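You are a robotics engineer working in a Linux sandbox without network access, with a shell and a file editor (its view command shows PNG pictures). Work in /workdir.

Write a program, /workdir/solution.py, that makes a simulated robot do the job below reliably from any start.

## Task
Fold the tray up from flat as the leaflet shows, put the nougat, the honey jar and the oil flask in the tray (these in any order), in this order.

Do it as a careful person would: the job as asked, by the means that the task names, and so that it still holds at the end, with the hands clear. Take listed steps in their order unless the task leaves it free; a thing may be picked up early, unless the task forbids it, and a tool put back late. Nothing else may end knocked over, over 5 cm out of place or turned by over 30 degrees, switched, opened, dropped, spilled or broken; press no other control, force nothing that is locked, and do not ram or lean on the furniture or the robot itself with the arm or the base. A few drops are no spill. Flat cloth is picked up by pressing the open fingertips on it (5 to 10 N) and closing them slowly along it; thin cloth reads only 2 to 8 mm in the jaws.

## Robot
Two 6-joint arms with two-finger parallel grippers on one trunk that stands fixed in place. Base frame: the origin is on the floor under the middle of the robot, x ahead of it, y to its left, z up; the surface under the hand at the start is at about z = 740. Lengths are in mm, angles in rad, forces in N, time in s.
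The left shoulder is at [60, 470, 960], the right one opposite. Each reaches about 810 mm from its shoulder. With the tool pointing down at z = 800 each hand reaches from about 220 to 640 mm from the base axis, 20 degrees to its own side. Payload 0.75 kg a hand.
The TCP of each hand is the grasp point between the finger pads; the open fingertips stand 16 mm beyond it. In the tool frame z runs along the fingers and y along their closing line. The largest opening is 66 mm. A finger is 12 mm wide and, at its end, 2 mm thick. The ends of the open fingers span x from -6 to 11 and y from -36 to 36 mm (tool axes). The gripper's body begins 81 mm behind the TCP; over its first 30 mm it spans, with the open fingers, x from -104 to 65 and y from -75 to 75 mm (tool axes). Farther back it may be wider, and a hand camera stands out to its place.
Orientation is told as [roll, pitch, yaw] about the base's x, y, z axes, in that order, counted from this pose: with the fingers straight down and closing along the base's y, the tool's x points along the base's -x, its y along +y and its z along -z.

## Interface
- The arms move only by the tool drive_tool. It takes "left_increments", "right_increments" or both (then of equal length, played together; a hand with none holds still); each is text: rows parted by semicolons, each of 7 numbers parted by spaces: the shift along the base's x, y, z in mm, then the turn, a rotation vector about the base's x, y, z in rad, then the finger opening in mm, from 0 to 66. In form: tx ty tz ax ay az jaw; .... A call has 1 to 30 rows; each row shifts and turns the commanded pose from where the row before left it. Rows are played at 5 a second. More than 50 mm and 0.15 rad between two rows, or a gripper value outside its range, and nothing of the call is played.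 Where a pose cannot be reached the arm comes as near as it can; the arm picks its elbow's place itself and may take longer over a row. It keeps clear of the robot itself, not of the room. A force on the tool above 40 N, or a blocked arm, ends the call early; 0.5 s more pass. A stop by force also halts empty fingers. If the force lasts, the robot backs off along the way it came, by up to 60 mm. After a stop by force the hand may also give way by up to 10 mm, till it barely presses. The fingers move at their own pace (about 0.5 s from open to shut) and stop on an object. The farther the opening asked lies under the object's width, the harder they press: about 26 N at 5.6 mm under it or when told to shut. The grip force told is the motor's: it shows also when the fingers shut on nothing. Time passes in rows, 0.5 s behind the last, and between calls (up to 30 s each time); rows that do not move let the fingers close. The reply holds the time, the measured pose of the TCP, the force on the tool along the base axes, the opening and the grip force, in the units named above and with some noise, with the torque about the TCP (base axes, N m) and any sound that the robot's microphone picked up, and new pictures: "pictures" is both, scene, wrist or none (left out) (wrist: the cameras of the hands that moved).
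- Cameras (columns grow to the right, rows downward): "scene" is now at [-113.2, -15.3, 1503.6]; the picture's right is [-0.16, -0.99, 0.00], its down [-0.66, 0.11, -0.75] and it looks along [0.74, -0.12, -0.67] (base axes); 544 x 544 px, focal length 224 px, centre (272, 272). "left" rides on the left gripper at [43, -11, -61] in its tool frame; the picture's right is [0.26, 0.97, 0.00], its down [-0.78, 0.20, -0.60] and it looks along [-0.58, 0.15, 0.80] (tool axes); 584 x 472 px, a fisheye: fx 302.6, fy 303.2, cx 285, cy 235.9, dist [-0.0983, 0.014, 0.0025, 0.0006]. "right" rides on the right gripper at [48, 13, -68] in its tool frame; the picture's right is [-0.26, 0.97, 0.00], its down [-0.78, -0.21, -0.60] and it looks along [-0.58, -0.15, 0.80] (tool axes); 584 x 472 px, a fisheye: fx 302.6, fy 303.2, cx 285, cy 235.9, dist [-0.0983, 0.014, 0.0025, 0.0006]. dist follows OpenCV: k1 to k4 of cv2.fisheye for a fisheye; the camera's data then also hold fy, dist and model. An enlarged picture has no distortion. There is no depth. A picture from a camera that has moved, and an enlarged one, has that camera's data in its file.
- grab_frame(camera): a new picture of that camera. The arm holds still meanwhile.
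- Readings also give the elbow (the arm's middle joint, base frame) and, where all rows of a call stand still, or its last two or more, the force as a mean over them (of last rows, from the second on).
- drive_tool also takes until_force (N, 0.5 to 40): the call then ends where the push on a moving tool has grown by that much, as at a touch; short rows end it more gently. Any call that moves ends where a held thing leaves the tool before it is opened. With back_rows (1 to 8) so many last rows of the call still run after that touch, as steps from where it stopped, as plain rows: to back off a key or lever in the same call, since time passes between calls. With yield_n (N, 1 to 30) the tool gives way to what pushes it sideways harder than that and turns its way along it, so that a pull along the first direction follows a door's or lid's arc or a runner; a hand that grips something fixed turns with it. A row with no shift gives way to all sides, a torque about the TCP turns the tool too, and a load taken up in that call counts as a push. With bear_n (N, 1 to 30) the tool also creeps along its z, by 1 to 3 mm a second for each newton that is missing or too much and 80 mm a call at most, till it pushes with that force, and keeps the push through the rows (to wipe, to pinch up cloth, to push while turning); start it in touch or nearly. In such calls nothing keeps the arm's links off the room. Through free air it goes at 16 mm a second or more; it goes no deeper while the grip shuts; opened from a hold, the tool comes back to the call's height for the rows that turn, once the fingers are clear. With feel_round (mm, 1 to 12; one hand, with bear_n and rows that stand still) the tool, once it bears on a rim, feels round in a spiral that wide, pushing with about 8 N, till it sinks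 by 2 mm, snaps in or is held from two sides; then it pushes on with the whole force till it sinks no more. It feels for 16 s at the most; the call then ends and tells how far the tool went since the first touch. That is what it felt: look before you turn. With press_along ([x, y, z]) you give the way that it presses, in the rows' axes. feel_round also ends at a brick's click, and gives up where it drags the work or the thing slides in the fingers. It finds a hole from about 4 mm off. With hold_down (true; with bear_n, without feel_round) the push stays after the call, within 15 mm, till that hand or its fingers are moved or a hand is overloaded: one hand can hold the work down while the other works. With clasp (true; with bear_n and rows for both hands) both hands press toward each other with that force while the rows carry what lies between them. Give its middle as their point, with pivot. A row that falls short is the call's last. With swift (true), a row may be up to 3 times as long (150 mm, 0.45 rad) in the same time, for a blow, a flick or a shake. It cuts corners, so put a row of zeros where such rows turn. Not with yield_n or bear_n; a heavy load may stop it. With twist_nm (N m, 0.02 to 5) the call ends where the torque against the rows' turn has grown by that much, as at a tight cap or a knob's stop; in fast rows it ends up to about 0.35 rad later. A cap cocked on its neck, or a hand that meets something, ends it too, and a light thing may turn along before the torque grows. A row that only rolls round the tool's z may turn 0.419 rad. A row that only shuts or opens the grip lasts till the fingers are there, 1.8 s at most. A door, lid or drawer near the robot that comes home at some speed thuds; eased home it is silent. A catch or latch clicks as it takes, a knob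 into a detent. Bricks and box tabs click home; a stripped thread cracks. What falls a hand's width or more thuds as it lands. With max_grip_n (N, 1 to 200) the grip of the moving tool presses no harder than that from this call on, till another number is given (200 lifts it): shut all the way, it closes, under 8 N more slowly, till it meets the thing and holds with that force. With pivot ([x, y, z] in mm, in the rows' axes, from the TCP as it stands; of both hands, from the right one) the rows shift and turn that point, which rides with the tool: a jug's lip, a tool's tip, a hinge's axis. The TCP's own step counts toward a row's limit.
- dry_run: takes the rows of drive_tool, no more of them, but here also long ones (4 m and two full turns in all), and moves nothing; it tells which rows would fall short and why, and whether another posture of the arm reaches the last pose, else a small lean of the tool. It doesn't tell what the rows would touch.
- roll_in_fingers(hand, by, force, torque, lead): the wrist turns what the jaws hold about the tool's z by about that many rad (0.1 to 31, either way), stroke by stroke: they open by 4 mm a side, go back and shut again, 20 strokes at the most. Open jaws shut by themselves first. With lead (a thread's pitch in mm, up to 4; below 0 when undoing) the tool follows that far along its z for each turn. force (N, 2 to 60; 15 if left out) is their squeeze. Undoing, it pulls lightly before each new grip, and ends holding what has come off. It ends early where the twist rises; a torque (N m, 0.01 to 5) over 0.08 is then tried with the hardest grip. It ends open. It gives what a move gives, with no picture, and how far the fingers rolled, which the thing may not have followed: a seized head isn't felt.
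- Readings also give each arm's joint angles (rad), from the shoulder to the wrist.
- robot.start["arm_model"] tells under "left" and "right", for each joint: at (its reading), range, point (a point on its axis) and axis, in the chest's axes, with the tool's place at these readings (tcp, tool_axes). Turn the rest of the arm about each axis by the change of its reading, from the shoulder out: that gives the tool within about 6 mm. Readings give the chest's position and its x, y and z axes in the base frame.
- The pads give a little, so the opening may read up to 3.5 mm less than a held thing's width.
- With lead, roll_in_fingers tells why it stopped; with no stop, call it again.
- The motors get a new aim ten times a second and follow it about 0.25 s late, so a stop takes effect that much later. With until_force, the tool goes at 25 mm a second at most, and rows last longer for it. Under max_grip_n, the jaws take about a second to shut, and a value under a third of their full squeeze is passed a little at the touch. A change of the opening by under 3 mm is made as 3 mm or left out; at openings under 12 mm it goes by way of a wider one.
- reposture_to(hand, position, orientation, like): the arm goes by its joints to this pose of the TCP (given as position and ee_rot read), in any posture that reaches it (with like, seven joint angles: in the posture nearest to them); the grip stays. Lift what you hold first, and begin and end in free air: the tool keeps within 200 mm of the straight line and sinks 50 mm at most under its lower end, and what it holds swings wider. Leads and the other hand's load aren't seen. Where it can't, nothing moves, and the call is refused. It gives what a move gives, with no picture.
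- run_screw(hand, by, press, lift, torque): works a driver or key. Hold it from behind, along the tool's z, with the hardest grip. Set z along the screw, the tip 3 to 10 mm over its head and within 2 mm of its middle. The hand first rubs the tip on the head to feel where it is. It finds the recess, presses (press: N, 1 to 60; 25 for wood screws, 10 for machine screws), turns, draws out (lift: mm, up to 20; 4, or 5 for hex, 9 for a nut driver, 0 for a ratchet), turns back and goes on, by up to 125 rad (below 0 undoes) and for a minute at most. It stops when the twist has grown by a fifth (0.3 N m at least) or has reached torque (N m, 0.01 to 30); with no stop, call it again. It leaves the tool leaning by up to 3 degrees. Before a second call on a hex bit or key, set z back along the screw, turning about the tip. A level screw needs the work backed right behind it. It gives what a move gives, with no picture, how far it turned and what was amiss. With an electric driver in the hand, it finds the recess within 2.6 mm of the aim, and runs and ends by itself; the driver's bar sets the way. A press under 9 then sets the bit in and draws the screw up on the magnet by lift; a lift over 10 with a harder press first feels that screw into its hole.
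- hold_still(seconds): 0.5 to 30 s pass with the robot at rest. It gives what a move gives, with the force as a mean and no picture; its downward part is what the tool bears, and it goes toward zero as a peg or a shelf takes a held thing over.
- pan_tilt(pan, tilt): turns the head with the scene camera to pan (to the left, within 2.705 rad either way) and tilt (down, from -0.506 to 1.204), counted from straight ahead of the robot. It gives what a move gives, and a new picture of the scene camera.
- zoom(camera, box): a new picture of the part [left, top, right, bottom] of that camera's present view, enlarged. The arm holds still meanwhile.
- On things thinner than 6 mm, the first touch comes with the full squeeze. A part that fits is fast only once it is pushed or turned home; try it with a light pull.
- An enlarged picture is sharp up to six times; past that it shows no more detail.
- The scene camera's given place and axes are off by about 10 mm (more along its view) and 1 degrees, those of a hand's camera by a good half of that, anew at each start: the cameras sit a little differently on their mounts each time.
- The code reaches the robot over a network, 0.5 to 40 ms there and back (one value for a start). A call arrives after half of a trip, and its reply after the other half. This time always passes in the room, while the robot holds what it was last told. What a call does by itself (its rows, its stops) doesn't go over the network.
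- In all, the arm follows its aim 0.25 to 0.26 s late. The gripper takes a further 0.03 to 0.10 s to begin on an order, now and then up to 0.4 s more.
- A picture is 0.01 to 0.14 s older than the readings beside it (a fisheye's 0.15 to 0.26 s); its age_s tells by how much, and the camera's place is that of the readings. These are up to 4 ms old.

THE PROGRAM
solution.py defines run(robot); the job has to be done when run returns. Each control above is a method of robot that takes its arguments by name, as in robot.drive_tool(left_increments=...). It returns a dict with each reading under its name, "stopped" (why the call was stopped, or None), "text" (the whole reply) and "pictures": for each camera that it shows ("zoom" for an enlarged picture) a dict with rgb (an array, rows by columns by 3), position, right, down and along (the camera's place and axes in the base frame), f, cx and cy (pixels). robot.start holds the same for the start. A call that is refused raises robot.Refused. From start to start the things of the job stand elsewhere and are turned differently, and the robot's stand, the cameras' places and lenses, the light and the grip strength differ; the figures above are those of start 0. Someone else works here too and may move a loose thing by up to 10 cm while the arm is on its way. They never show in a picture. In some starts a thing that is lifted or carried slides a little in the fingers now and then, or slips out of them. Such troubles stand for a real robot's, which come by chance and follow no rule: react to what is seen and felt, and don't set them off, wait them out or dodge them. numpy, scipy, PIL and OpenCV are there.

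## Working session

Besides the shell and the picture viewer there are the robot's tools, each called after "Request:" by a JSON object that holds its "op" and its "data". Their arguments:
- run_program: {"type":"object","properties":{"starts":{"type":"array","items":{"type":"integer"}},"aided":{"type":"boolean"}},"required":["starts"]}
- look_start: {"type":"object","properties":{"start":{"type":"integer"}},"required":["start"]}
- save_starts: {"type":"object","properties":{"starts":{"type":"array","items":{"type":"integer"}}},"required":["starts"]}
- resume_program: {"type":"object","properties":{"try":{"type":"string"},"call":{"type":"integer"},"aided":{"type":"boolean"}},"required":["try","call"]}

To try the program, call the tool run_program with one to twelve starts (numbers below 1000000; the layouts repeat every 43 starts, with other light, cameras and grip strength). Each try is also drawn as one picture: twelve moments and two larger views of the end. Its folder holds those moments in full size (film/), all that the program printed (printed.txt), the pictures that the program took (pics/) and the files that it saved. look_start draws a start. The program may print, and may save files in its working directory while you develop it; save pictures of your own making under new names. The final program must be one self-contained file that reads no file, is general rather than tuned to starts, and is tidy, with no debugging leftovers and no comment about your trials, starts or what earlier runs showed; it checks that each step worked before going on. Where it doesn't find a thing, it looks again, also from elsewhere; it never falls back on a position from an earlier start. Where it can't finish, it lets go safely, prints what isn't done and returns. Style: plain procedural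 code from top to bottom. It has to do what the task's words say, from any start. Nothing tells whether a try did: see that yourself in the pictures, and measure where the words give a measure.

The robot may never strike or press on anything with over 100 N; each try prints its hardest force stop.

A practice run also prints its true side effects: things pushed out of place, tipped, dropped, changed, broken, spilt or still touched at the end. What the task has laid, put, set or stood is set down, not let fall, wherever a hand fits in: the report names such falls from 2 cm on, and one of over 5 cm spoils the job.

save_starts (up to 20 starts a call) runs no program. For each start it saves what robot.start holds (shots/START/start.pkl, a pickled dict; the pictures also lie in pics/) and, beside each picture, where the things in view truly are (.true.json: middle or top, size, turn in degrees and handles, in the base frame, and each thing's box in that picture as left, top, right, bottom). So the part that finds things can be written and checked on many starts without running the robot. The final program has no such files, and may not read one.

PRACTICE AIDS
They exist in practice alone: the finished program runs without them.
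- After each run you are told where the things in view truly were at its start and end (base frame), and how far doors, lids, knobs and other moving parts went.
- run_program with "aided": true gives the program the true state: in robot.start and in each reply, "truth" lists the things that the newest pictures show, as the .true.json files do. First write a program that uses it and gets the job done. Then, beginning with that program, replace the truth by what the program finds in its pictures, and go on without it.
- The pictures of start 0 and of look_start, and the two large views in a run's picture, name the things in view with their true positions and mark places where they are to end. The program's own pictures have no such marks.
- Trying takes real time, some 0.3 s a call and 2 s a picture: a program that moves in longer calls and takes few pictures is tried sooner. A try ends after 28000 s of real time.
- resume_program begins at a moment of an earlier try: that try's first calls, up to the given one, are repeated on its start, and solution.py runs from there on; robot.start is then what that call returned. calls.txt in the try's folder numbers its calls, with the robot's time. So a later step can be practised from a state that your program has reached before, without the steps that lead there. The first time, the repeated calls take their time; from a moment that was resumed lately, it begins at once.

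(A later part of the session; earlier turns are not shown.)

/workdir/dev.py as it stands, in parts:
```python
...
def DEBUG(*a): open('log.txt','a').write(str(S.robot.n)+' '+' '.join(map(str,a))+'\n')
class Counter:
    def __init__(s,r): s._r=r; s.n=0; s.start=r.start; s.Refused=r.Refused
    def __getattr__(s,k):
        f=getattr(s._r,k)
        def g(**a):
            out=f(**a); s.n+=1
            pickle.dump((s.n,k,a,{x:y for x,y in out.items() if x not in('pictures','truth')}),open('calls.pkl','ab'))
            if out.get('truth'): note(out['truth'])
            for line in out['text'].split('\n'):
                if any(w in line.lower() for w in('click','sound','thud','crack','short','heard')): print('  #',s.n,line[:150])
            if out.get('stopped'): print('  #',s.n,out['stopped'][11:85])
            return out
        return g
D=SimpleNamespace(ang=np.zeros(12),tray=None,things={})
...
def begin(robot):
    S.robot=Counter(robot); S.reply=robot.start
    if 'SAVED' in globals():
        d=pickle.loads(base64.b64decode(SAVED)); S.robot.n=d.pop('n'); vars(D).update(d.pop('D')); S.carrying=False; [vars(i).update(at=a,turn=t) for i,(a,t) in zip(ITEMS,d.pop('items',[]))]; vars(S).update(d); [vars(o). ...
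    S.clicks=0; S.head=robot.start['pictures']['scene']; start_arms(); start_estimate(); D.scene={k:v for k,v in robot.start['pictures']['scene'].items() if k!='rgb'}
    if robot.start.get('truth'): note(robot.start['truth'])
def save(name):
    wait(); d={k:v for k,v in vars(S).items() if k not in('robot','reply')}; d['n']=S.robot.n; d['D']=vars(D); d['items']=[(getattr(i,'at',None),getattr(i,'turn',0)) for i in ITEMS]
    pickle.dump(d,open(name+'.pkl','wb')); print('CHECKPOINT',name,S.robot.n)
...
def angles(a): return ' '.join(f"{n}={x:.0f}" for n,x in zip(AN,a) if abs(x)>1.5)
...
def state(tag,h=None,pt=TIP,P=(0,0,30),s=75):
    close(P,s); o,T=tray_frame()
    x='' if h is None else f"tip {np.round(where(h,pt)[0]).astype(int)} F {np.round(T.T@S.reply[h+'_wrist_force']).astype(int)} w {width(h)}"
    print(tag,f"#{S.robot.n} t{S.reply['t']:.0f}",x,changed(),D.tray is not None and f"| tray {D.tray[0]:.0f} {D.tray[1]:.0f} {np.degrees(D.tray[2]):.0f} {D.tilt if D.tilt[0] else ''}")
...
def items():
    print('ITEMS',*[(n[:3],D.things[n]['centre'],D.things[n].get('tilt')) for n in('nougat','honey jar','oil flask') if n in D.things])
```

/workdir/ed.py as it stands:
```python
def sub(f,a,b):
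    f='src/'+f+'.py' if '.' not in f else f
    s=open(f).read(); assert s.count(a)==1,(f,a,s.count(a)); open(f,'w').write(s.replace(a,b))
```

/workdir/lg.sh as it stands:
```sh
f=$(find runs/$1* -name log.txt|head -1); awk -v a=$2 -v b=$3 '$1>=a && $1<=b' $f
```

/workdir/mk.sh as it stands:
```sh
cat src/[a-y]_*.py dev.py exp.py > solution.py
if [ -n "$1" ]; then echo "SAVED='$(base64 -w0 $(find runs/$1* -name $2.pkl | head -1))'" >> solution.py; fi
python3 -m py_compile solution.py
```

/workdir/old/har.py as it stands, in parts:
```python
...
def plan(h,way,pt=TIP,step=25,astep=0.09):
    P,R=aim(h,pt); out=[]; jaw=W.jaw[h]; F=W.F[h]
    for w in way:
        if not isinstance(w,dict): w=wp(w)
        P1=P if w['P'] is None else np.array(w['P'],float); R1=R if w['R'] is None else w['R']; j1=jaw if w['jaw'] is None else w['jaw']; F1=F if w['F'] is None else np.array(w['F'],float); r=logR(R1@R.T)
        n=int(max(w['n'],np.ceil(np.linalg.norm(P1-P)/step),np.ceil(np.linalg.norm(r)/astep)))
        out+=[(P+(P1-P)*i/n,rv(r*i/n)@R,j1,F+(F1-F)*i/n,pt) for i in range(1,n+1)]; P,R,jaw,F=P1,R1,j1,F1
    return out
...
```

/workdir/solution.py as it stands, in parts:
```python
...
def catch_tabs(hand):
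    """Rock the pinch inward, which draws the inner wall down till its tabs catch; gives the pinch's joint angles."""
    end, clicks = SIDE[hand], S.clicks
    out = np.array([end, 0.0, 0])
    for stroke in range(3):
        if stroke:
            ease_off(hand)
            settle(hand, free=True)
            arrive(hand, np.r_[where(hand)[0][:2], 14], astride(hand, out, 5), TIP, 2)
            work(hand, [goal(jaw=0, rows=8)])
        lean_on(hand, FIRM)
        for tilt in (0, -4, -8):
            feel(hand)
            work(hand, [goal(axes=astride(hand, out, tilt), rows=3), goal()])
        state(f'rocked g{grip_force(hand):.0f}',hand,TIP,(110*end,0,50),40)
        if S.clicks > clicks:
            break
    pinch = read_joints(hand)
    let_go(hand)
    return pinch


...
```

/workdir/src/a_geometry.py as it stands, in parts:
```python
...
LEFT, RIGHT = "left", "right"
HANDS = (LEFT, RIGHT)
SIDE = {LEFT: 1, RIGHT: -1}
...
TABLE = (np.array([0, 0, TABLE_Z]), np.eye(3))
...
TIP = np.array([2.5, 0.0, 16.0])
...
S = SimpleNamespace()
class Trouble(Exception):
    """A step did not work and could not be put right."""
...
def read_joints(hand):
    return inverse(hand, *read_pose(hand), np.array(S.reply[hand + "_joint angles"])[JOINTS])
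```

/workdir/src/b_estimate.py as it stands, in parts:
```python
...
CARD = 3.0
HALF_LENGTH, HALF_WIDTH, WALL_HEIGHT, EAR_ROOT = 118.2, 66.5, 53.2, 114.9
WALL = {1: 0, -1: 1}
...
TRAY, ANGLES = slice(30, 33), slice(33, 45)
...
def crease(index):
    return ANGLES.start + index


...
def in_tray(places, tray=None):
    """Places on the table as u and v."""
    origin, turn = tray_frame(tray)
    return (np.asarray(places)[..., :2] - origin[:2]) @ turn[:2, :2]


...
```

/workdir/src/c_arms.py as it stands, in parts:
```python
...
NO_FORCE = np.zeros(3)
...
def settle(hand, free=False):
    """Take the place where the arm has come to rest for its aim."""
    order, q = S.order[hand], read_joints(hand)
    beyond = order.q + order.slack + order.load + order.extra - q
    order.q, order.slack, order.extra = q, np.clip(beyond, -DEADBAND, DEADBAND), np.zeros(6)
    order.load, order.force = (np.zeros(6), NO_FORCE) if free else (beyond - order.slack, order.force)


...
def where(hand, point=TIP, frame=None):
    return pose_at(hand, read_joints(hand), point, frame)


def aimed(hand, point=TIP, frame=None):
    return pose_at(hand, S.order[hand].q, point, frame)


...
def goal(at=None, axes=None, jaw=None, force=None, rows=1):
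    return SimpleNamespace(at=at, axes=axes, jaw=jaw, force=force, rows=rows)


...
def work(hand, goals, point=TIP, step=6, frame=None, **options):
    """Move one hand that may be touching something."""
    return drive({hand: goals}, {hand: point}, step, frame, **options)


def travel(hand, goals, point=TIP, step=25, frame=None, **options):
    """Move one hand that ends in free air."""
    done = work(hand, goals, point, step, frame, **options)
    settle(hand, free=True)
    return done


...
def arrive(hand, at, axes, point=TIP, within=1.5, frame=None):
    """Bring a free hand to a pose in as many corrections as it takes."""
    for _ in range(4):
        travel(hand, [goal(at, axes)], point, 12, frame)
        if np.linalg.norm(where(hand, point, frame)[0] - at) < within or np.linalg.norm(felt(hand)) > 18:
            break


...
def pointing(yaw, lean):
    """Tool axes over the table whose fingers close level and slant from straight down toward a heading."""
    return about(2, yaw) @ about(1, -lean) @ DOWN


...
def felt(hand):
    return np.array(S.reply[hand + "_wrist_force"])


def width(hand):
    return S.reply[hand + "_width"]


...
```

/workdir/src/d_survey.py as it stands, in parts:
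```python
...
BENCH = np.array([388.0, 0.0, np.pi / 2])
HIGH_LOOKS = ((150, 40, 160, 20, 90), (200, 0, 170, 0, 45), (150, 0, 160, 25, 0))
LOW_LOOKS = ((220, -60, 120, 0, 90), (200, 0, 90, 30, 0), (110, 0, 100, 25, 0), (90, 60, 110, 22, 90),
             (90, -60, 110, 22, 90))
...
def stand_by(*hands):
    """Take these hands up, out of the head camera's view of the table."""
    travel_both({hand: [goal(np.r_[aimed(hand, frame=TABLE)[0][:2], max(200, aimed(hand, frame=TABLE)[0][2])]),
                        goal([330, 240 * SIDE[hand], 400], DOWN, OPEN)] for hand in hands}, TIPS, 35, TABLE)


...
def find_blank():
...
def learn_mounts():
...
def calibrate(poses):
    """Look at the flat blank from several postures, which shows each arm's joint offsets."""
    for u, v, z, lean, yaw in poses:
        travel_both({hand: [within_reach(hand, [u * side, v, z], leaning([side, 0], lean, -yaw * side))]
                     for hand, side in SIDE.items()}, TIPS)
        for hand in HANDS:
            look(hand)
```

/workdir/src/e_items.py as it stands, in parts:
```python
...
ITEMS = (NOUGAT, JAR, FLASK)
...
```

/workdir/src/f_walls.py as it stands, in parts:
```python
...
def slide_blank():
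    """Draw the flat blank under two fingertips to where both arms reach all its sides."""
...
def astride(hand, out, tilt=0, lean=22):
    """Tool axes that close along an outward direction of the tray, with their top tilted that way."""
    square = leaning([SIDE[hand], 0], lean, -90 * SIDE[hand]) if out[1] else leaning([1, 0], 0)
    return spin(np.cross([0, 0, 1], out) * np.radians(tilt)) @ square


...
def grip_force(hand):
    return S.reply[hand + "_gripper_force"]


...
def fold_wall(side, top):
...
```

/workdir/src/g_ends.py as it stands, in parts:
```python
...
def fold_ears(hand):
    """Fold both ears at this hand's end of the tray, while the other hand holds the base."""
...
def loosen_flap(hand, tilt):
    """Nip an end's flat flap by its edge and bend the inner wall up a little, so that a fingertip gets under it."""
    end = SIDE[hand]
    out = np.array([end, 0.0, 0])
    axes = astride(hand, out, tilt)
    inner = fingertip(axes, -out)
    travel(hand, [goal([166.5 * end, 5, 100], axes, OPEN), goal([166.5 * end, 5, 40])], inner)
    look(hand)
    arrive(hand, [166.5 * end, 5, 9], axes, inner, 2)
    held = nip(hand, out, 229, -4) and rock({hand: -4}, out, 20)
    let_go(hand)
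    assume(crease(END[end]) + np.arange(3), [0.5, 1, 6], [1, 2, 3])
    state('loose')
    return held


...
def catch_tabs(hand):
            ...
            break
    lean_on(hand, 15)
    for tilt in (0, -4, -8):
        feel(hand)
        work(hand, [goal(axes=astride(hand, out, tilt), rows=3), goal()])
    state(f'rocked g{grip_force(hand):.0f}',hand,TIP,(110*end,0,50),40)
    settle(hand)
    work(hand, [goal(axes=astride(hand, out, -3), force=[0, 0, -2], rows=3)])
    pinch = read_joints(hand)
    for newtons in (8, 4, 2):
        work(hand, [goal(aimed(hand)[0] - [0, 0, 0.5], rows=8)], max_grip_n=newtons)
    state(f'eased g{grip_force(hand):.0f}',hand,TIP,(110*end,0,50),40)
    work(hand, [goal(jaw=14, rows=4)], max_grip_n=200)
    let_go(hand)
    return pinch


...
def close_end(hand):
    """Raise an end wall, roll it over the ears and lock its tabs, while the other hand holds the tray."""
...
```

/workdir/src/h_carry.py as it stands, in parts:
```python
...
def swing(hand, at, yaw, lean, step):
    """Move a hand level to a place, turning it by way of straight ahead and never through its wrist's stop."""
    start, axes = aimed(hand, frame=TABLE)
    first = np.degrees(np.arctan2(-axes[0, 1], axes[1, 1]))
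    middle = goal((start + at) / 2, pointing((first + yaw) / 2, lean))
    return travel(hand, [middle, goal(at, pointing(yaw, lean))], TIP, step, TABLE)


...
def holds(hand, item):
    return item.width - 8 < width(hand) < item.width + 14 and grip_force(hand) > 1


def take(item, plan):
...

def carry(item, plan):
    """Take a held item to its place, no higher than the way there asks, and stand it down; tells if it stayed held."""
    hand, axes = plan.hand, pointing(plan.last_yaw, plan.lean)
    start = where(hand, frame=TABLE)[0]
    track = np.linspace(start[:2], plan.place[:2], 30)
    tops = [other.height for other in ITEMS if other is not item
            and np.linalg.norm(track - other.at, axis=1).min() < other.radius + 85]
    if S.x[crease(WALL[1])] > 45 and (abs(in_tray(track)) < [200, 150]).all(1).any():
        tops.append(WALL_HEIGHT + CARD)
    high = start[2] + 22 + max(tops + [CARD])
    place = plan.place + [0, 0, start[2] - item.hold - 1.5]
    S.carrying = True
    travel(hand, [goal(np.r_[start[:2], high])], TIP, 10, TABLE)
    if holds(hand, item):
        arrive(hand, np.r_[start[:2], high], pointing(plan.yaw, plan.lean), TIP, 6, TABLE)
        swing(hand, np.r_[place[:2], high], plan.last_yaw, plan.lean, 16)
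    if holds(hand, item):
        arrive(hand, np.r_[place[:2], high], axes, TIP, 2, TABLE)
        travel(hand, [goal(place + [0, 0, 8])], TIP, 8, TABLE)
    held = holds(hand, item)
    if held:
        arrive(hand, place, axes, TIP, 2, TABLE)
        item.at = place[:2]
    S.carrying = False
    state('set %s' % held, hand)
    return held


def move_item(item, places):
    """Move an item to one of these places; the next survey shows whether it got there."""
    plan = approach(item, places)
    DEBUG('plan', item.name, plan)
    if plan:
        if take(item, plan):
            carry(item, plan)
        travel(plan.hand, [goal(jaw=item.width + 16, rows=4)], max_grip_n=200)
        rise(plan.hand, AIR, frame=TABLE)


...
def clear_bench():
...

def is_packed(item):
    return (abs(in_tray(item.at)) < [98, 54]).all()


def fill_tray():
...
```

View /workdir/runs/066_start3/film.png

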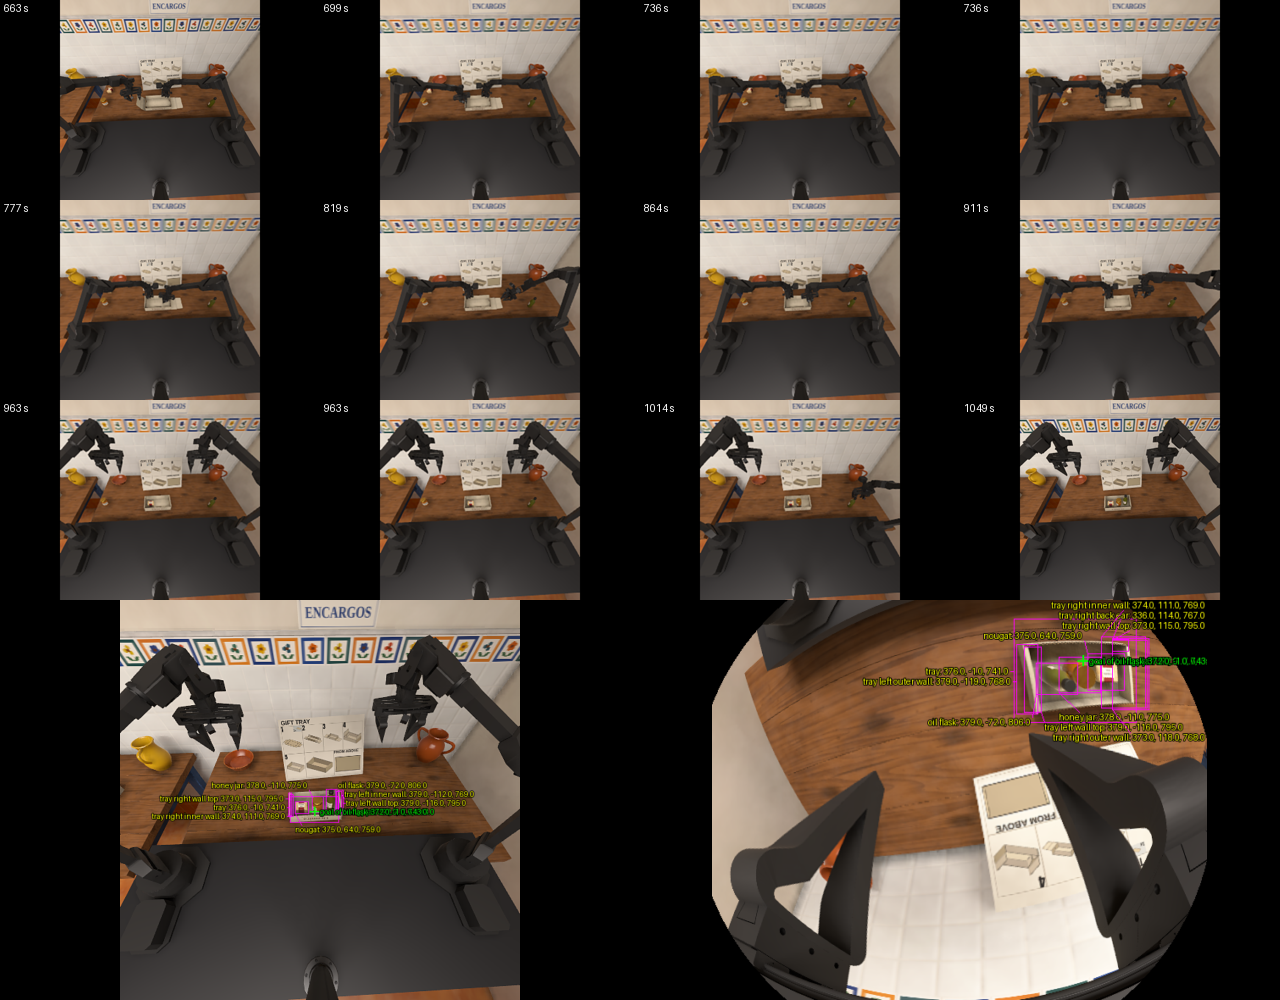

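```bash
cd /workdir; head -12 runs/066_start3/printed.txt; sh lg.sh 066 760 797 | cut -c1-170
```

```text
iron #512 t680 tip [101   1  48] F [-1 -2 10] w 55.2 N=86 LN=90 LF=90 Lo=88 Lt=98 Li=26 | tray 381 -5 92 
  # 514 row 3 (left hand): the held thing left the tool; the commanded pose is now
roll 152 #519 t688 tip [106  -1  25] F [7 5 6] w 27.4 Lo=90 Li=49 | tray 380 -5 91 
tilt 5 g21 #522 t692 tip [123  -1  25] F [2 0 8] w 13.0 N=84 Lo=89 Lt=75 Li=96 Ro=1 | tray 380 -5 91 
tilt -8 g22 #524 t694 tip [119  -1  25] F [ 9  7 12] w 14.6 Lo=90 Lt=72 Li=99 | tray 380 -5 91 
tilt 12 g22 #526 t696 tip [120  -2  21] F [-7 -7  1] w 12.2 Lt=70 Li=109 | tray 380 -5 91 
  # 527 heard: click, click
tilt -8 g22 #528 t697 tip [121  -1  22] F [8 7 6] w 9.6 Lt=81 Li=99 | tray 380 -5 91 
tilt 14 g21 #530 t699 tip [118   0  19] F [-9 -8  1] w 13.6 N=87 Lo=90 Lt=80 | tray 379 -4 91 
tilt -8 g22 #532 t701 tip [124   1  20] F [12 10  6] w 9.6 Lo=90 Lt=81 | tray 378 -4 91 
tilt 16 g22 #534 t703 tip [118   1  17] F [-10 -10   0] w 15.2 Lo=90 Lt=80 | tray 377 -3 91 
tilt -8 g22 #536 t705 tip [126   0  18] F [11  9  3] w 9.6 Lo=90 Lt=81 | tray 377 -3 91 
760 move_item l n4 aim -10 -0 32 err -0.5 -0.4 -0.0 rot -0.2 0.0 0.0 F 0 0 0 | 1 1 2 jaw 66 66.0 0 
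761 rise l n9 aim 385 -17 185 err 1.2 -5.1 -6.7 rot 0.2 0.2 -0.0 F 0 0 0 | 0 -1 -3 jaw 66 66.0 0 
762 stand_by l n19 aim 330 240 400 err 3.9 -3.8 16.9 rot 1.9 -1.0 -0.3 F 0 0 0 | 0 -1 -4 jaw 66 66.0 0 
762 stand_by r n2 aim 330 -240 400 err 0.9 0.3 0.0 rot 0.1 -0.0 -0.0 F 0 0 0 | 3 4 2 jaw 66 66.0 0 
763 search scene [  0.8 380.   -4.    1.6]
765 spot nougat scene 0.54 [386.  58.] 88 [np.float64(0.54), np.float64(0.54)]
765 spot honey jar scene 0.63 [386. -16.] 0 [np.float64(0.62), np.float64(0.63), np.float64(0.61)]
765 spot oil flask scene 0.67 [ 332. -490.] 0 [np.float64(0.66), np.float64(0.67), np.float64(0.63)]
766 swing r n12 aim 332 -490 185 err -6.2 -0.1 1.9 rot 0.7 0.3 0.5 F 0 0 0 | 0 -0 3 jaw 66 66.0 0 
767 approach r n4 aim 332 -490 149 err -4.3 -1.5 -1.9 rot 0.2 0.4 -0.0 F 0 0 0 | 1 -0 3 jaw 66 66.0 0 
768 approach r n1 aim 332 -490 149 err -3.6 0.1 -3.3 rot 0.2 0.6 -0.2 F 0 0 0 | -4 -0 0 jaw 66 66.0 0 
769 approach r n1 aim 332 -490 149 err 0.0 0.9 0.3 rot -0.2 0.1 0.2 F 0 0 0 | 1 0 -4 jaw 66 66.0 0 
771 spot oil flask right 0.75 [ 335. -493.] 0 [np.float64(0.67), np.float64(0.48), np.float64(0.53)]
771 plan oil flask namespace(hand='right', yaw=0, lean=15, place=array([385.1, -78.2,  61. ]), last_yaw=np.float64(90.63520464476525))
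772 take r n2 aim 335 -493 135 err 0.4 1.7 0.5 rot -0.4 0.0 0.2 F 0 0 0 | 0 0 4 jaw 66 66.0 0 
773 take r n1 aim 335 -493 135 err -0.3 0.5 -2.0 rot 0.3 0.2 0.1 F 0 0 0 | 0 1 2 jaw 66 66.0 0 
774 take r n1 aim 335 -493 135 err 0.6 -1.2 1.4 rot 0.0 -0.2 -0.0 F 0 0 0 | 0 -0 -4 jaw 66 66.0 0 
775 take r n1 aim 335 -493 135 err 0.8 0.2 -1.0 rot 0.1 0.0 -0.1 F 0 0 0 | 0 -1 3 jaw 66 66.0 0 
776 take r n13 aim 335 -493 58 err -0.1 0.5 0.9 rot 0.3 0.3 -0.1 F 0 0 0 | 1 0 2 jaw 66 66.0 0 
777 take r n1 aim 335 -493 58 err -0.2 -0.2 -1.2 rot -0.2 -0.3 -0.1 F 0 0 0 | -0 -0 1 jaw 66 66.0 0 
778 take r n10 aim -486 55 57 err 0.5 0.8 -0.2 rot 0.2 -0.0 0.1 F 0 0 0 | -0 0 4 jaw 0 37.8 22 
781 carry r n9 aim 334 -493 144 err -1.7 -0.9 -2.0 rot 0.1 0.2 -0.2 F 0 0 0 | 0 1 -7 jaw 0 37.8 22 
782 carry r n1 aim 334 -493 144 err 0.2 -0.0 0.6 rot -0.1 0.1 -0.1 F 0 0 0 | -0 0 -6 jaw 0 37.8 22 
783 swing r n28 aim 385 -78 144 err 2.2 -3.4 -7.9 rot -0.2 1.3 0.1 F 0 0 0 | -4 -6 -2 jaw 0 37.8 22 
784 carry r n1 aim 385 -78 144 err -1.5 0.2 -9.5 rot -0.5 0.8 0.3 F 0 0 0 | 4 5 -2 jaw 0 37.8 22 
785 carry r n1 aim 385 -78 144 err -0.8 -1.3 -4.5 rot -0.6 0.3 0.1 F 0 0 0 | 5 6 -3 jaw 0 37.8 22 
786 carry r n1 aim 385 -78 144 err -0.6 1.0 0.1 rot 0.0 0.2 0.2 F 0 0 0 | 1 1 -6 jaw 0 37.8 22 
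787 carry r n10 aim 385 -78 66 err 0.9 -0.4 8.4 rot 0.5 -0.8 -0.2 F 0 0 0 | 1 2 1 jaw 0 37.8 22 
788 carry r n2 aim 385 -78 58 err -0.2 1.9 6.0 rot 0.7 -0.1 0.1 F 0 0 0 | -6 -7 13 jaw 0 37.8 22 
789 carry r n1 aim 385 -78 58 err 0.5 2.6 5.7 rot 0.9 -0.4 0.1 F 0 0 0 | -7 -8 18 jaw 0 37.8 22 
791 move_item r n4 aim -69 -1 64 err -3.3 1.6 -12.0 rot 0.7 1.2 0.2 F 0 0 0 | -3 3 2 jaw 55 54.8 0 
792 rise r n9 aim 384 -79 185 err -2.4 -2.6 -15.9 rot -1.1 0.8 0.3 F 0 0 0 | 1 1 -3 jaw 55 54.8 0 
793 stand_by l n2 aim 330 240 400 err -1.0 2.0 3.3 rot -0.1 -0.6 0.2 F 0 0 0 | 4 -4 3 jaw 66 66.0 0 
793 stand_by r n19 aim 330 -240 400 err 6.1 2.4 6.3 rot -2.2 -0.1 0.0 F 0 0 0 | 1 1 -3 jaw 66 65.8 0 
794 search scene [  0.7 380.   -4.    1.6]
796 spot nougat scene 0.54 [386.  58.] 88 [np.float64(0.54), np.float64(0.54)]
796 spot honey jar scene 0.63 [386. -16.] 0 [np.float64(0.62), np.float64(0.63), np.float64(0.61)]
796 spot oil flask scene 0.61 [388. -78.] 0 [np.float64(0.57), np.float64(0.61), np.float64(0.37)]
```

```bash
cd /workdir; python3 - <<'E'
from ed import sub
s=open('src/g_ends.py').read()
a=s.index("    end = SIDE[hand]\n    out = np.array([end, 0.0, 0])\n    way = np.sign(astride(hand, out)[:, 1] @ out)\n    work(hand, [goal(jaw=0, rows=6)])")
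b=s.index("    pinch = read_joints(hand)")
s=s[:a]+'''    end, clicks = SIDE[hand], S.clicks
    out = np.array([end, 0.0, 0])
    way = np.sign(astride(hand, out)[:, 1] @ out)
    work(hand, [goal(jaw=0, rows=6)])
    for back in (6, 9, 12, 14):
        for tilt in (back, -8):
            outer = TIP + way * np.array([0, width(hand) / 2 + 0.5, 0])
            work(hand, [goal([120.5 * end, 0, 19], astride(hand, out, tilt), rows=4), goal(rows=2)], outer)
        state(f'tilt {back} g{grip_force(hand):.0f}',hand,outer,(110*end,0,50),40)
        if S.clicks > clicks:
            break
    settle(hand)
    work(hand, [goal(axes=astride(hand, out, -3), force=NO_FORCE, rows=3)])
'''+s[b:]
open('src/g_ends.py','w').write(s)

s=open('src/h_carry.py').read()
a=s.index("def carry(item, plan)")
b=s.index("def move_item")
s=s[:a]+'''def headroom(item, at):
    """How high a carried item has to pass over a place."""
    tops = [other.height for other in ITEMS if other is not item and np.linalg.norm(at - other.at) < other.radius + 85]
    if S.x[crease(WALL[1])] > 45 and (abs(in_tray(at)) < [200, 150]).all():
        tops.append(WALL_HEIGHT + CARD)
    return 22 + max(tops + [CARD])


def stand_down(hand, place, axes):
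    """Lower what a hand holds till it is felt to stand, and take the push off it."""
    travel(hand, [goal(place + [0, 0, 14])], TIP, 8, TABLE)
    for above in range(8, -9, -2):
        if felt(hand)[2] > 7:
            break
        travel(hand, [goal(place + [0, 0, above], axes)], TIP, 4, TABLE)
    if felt(hand)[2] > 9:
        travel(hand, [goal(aimed(hand, frame=TABLE)[0] + [0, 0, (felt(hand)[2] - 7) / 3])], TIP, 4, TABLE)


def carry(item, plan):
    """Take a held item to its place, no higher than the way there asks, and stand it down."""
    hand, start = plan.hand, where(plan.hand, frame=TABLE)[0]
    track, yaws = np.linspace(start[:2], plan.place[:2], 30), np.linspace(plan.yaw, plan.last_yaw, 30)
    heights = start[2] + np.maximum.accumulate([headroom(item, at) for at in track])
    first = 0
    for last in sorted({max(0, np.argmax(heights > heights[0]) - 1), 29} - {0}):
        for index, within in ((first, 6), (last, 2 if last == 29 else 12)):
            at = np.r_[track[index], heights[last]]
            if holds(hand, item):
                swing(hand, at, yaws[index], plan.lean, 16 if index == last else 10)
            if holds(hand, item):
                arrive(hand, at, pointing(yaws[index], plan.lean), TIP, within, TABLE)
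        first = last
    if holds(hand, item):
        stand_down(hand, plan.place + [0, 0, start[2] - item.hold], pointing(plan.last_yaw, plan.lean))
    state('set %s' % holds(hand, item), hand)


'''+s[b:]
s=s.replace('''        if take(item, plan):
            carry(item, plan)
''','''        if take(item, plan):
            S.carrying = True
            carry(item, plan)
            S.carrying = False
''')
s=s.replace('''def is_packed(item):''','''def bring_to_bench():
    for _ in range(3):
        slide_blank()
        calibrate(LOW_LOOKS[:1])
        clear_bench()
        if (abs(S.x[TRAY] - BENCH) < [18, 18, 0.07]).all():
            return
    raise Trouble("the flat tray does not slide to where it can be folded")


def is_packed(item):''')
open('src/h_carry.py','w').write(s)

s=open('dev.py').read()
s=s.replace("class Counter:","_print=print\ndef print(*a): DEBUG('>',*a); open('states.txt','a').write(' '.join(map(str,a))+'\\n')\nclass Counter:")
open('dev.py','w').write(s)
E
cat > exp_full.py <<'E'
STAGES=[('cal',lambda:(stand_by(*HANDS),find_blank(),learn_mounts(),calibrate(HIGH_LOOKS))),
 ('parked',lambda:(clear_bench(),items())),
 ('slid',lambda:(bring_to_bench(),state('slid'),calibrate(LOW_LOOKS[1:]))),
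 ('near',lambda:fold_wall(1,156)),('walls',lambda:fold_wall(-1,130)),
 ('ears',lambda:[fold_ears(h) for h in HANDS]),
 ('left',lambda:(clear_bench(),close_end(LEFT))),('folded',lambda:close_end(RIGHT)),
 ('filled',lambda:(fill_tray(),items()))]
def run(robot):
    begin(robot); names=[n for n,_ in STAGES]; done=[]
    try:
        for name,f in STAGES[names.index(S.stage)+1 if hasattr(S,'stage') else 0:]:
            f(); S.stage=name; save(name); done.append(f'{name} {S.robot.n}')
            if name==LAST: break
    except Trouble as t: print('TROUBLE',t); _print('TROUBLE',t)
    _print(', '.join(done),'| clicks',S.clicks,'|',angles(D.ang))
LAST='filled'
E
cp exp_full.py exp.py; sh mk.sh
```

```text
(no output)
```

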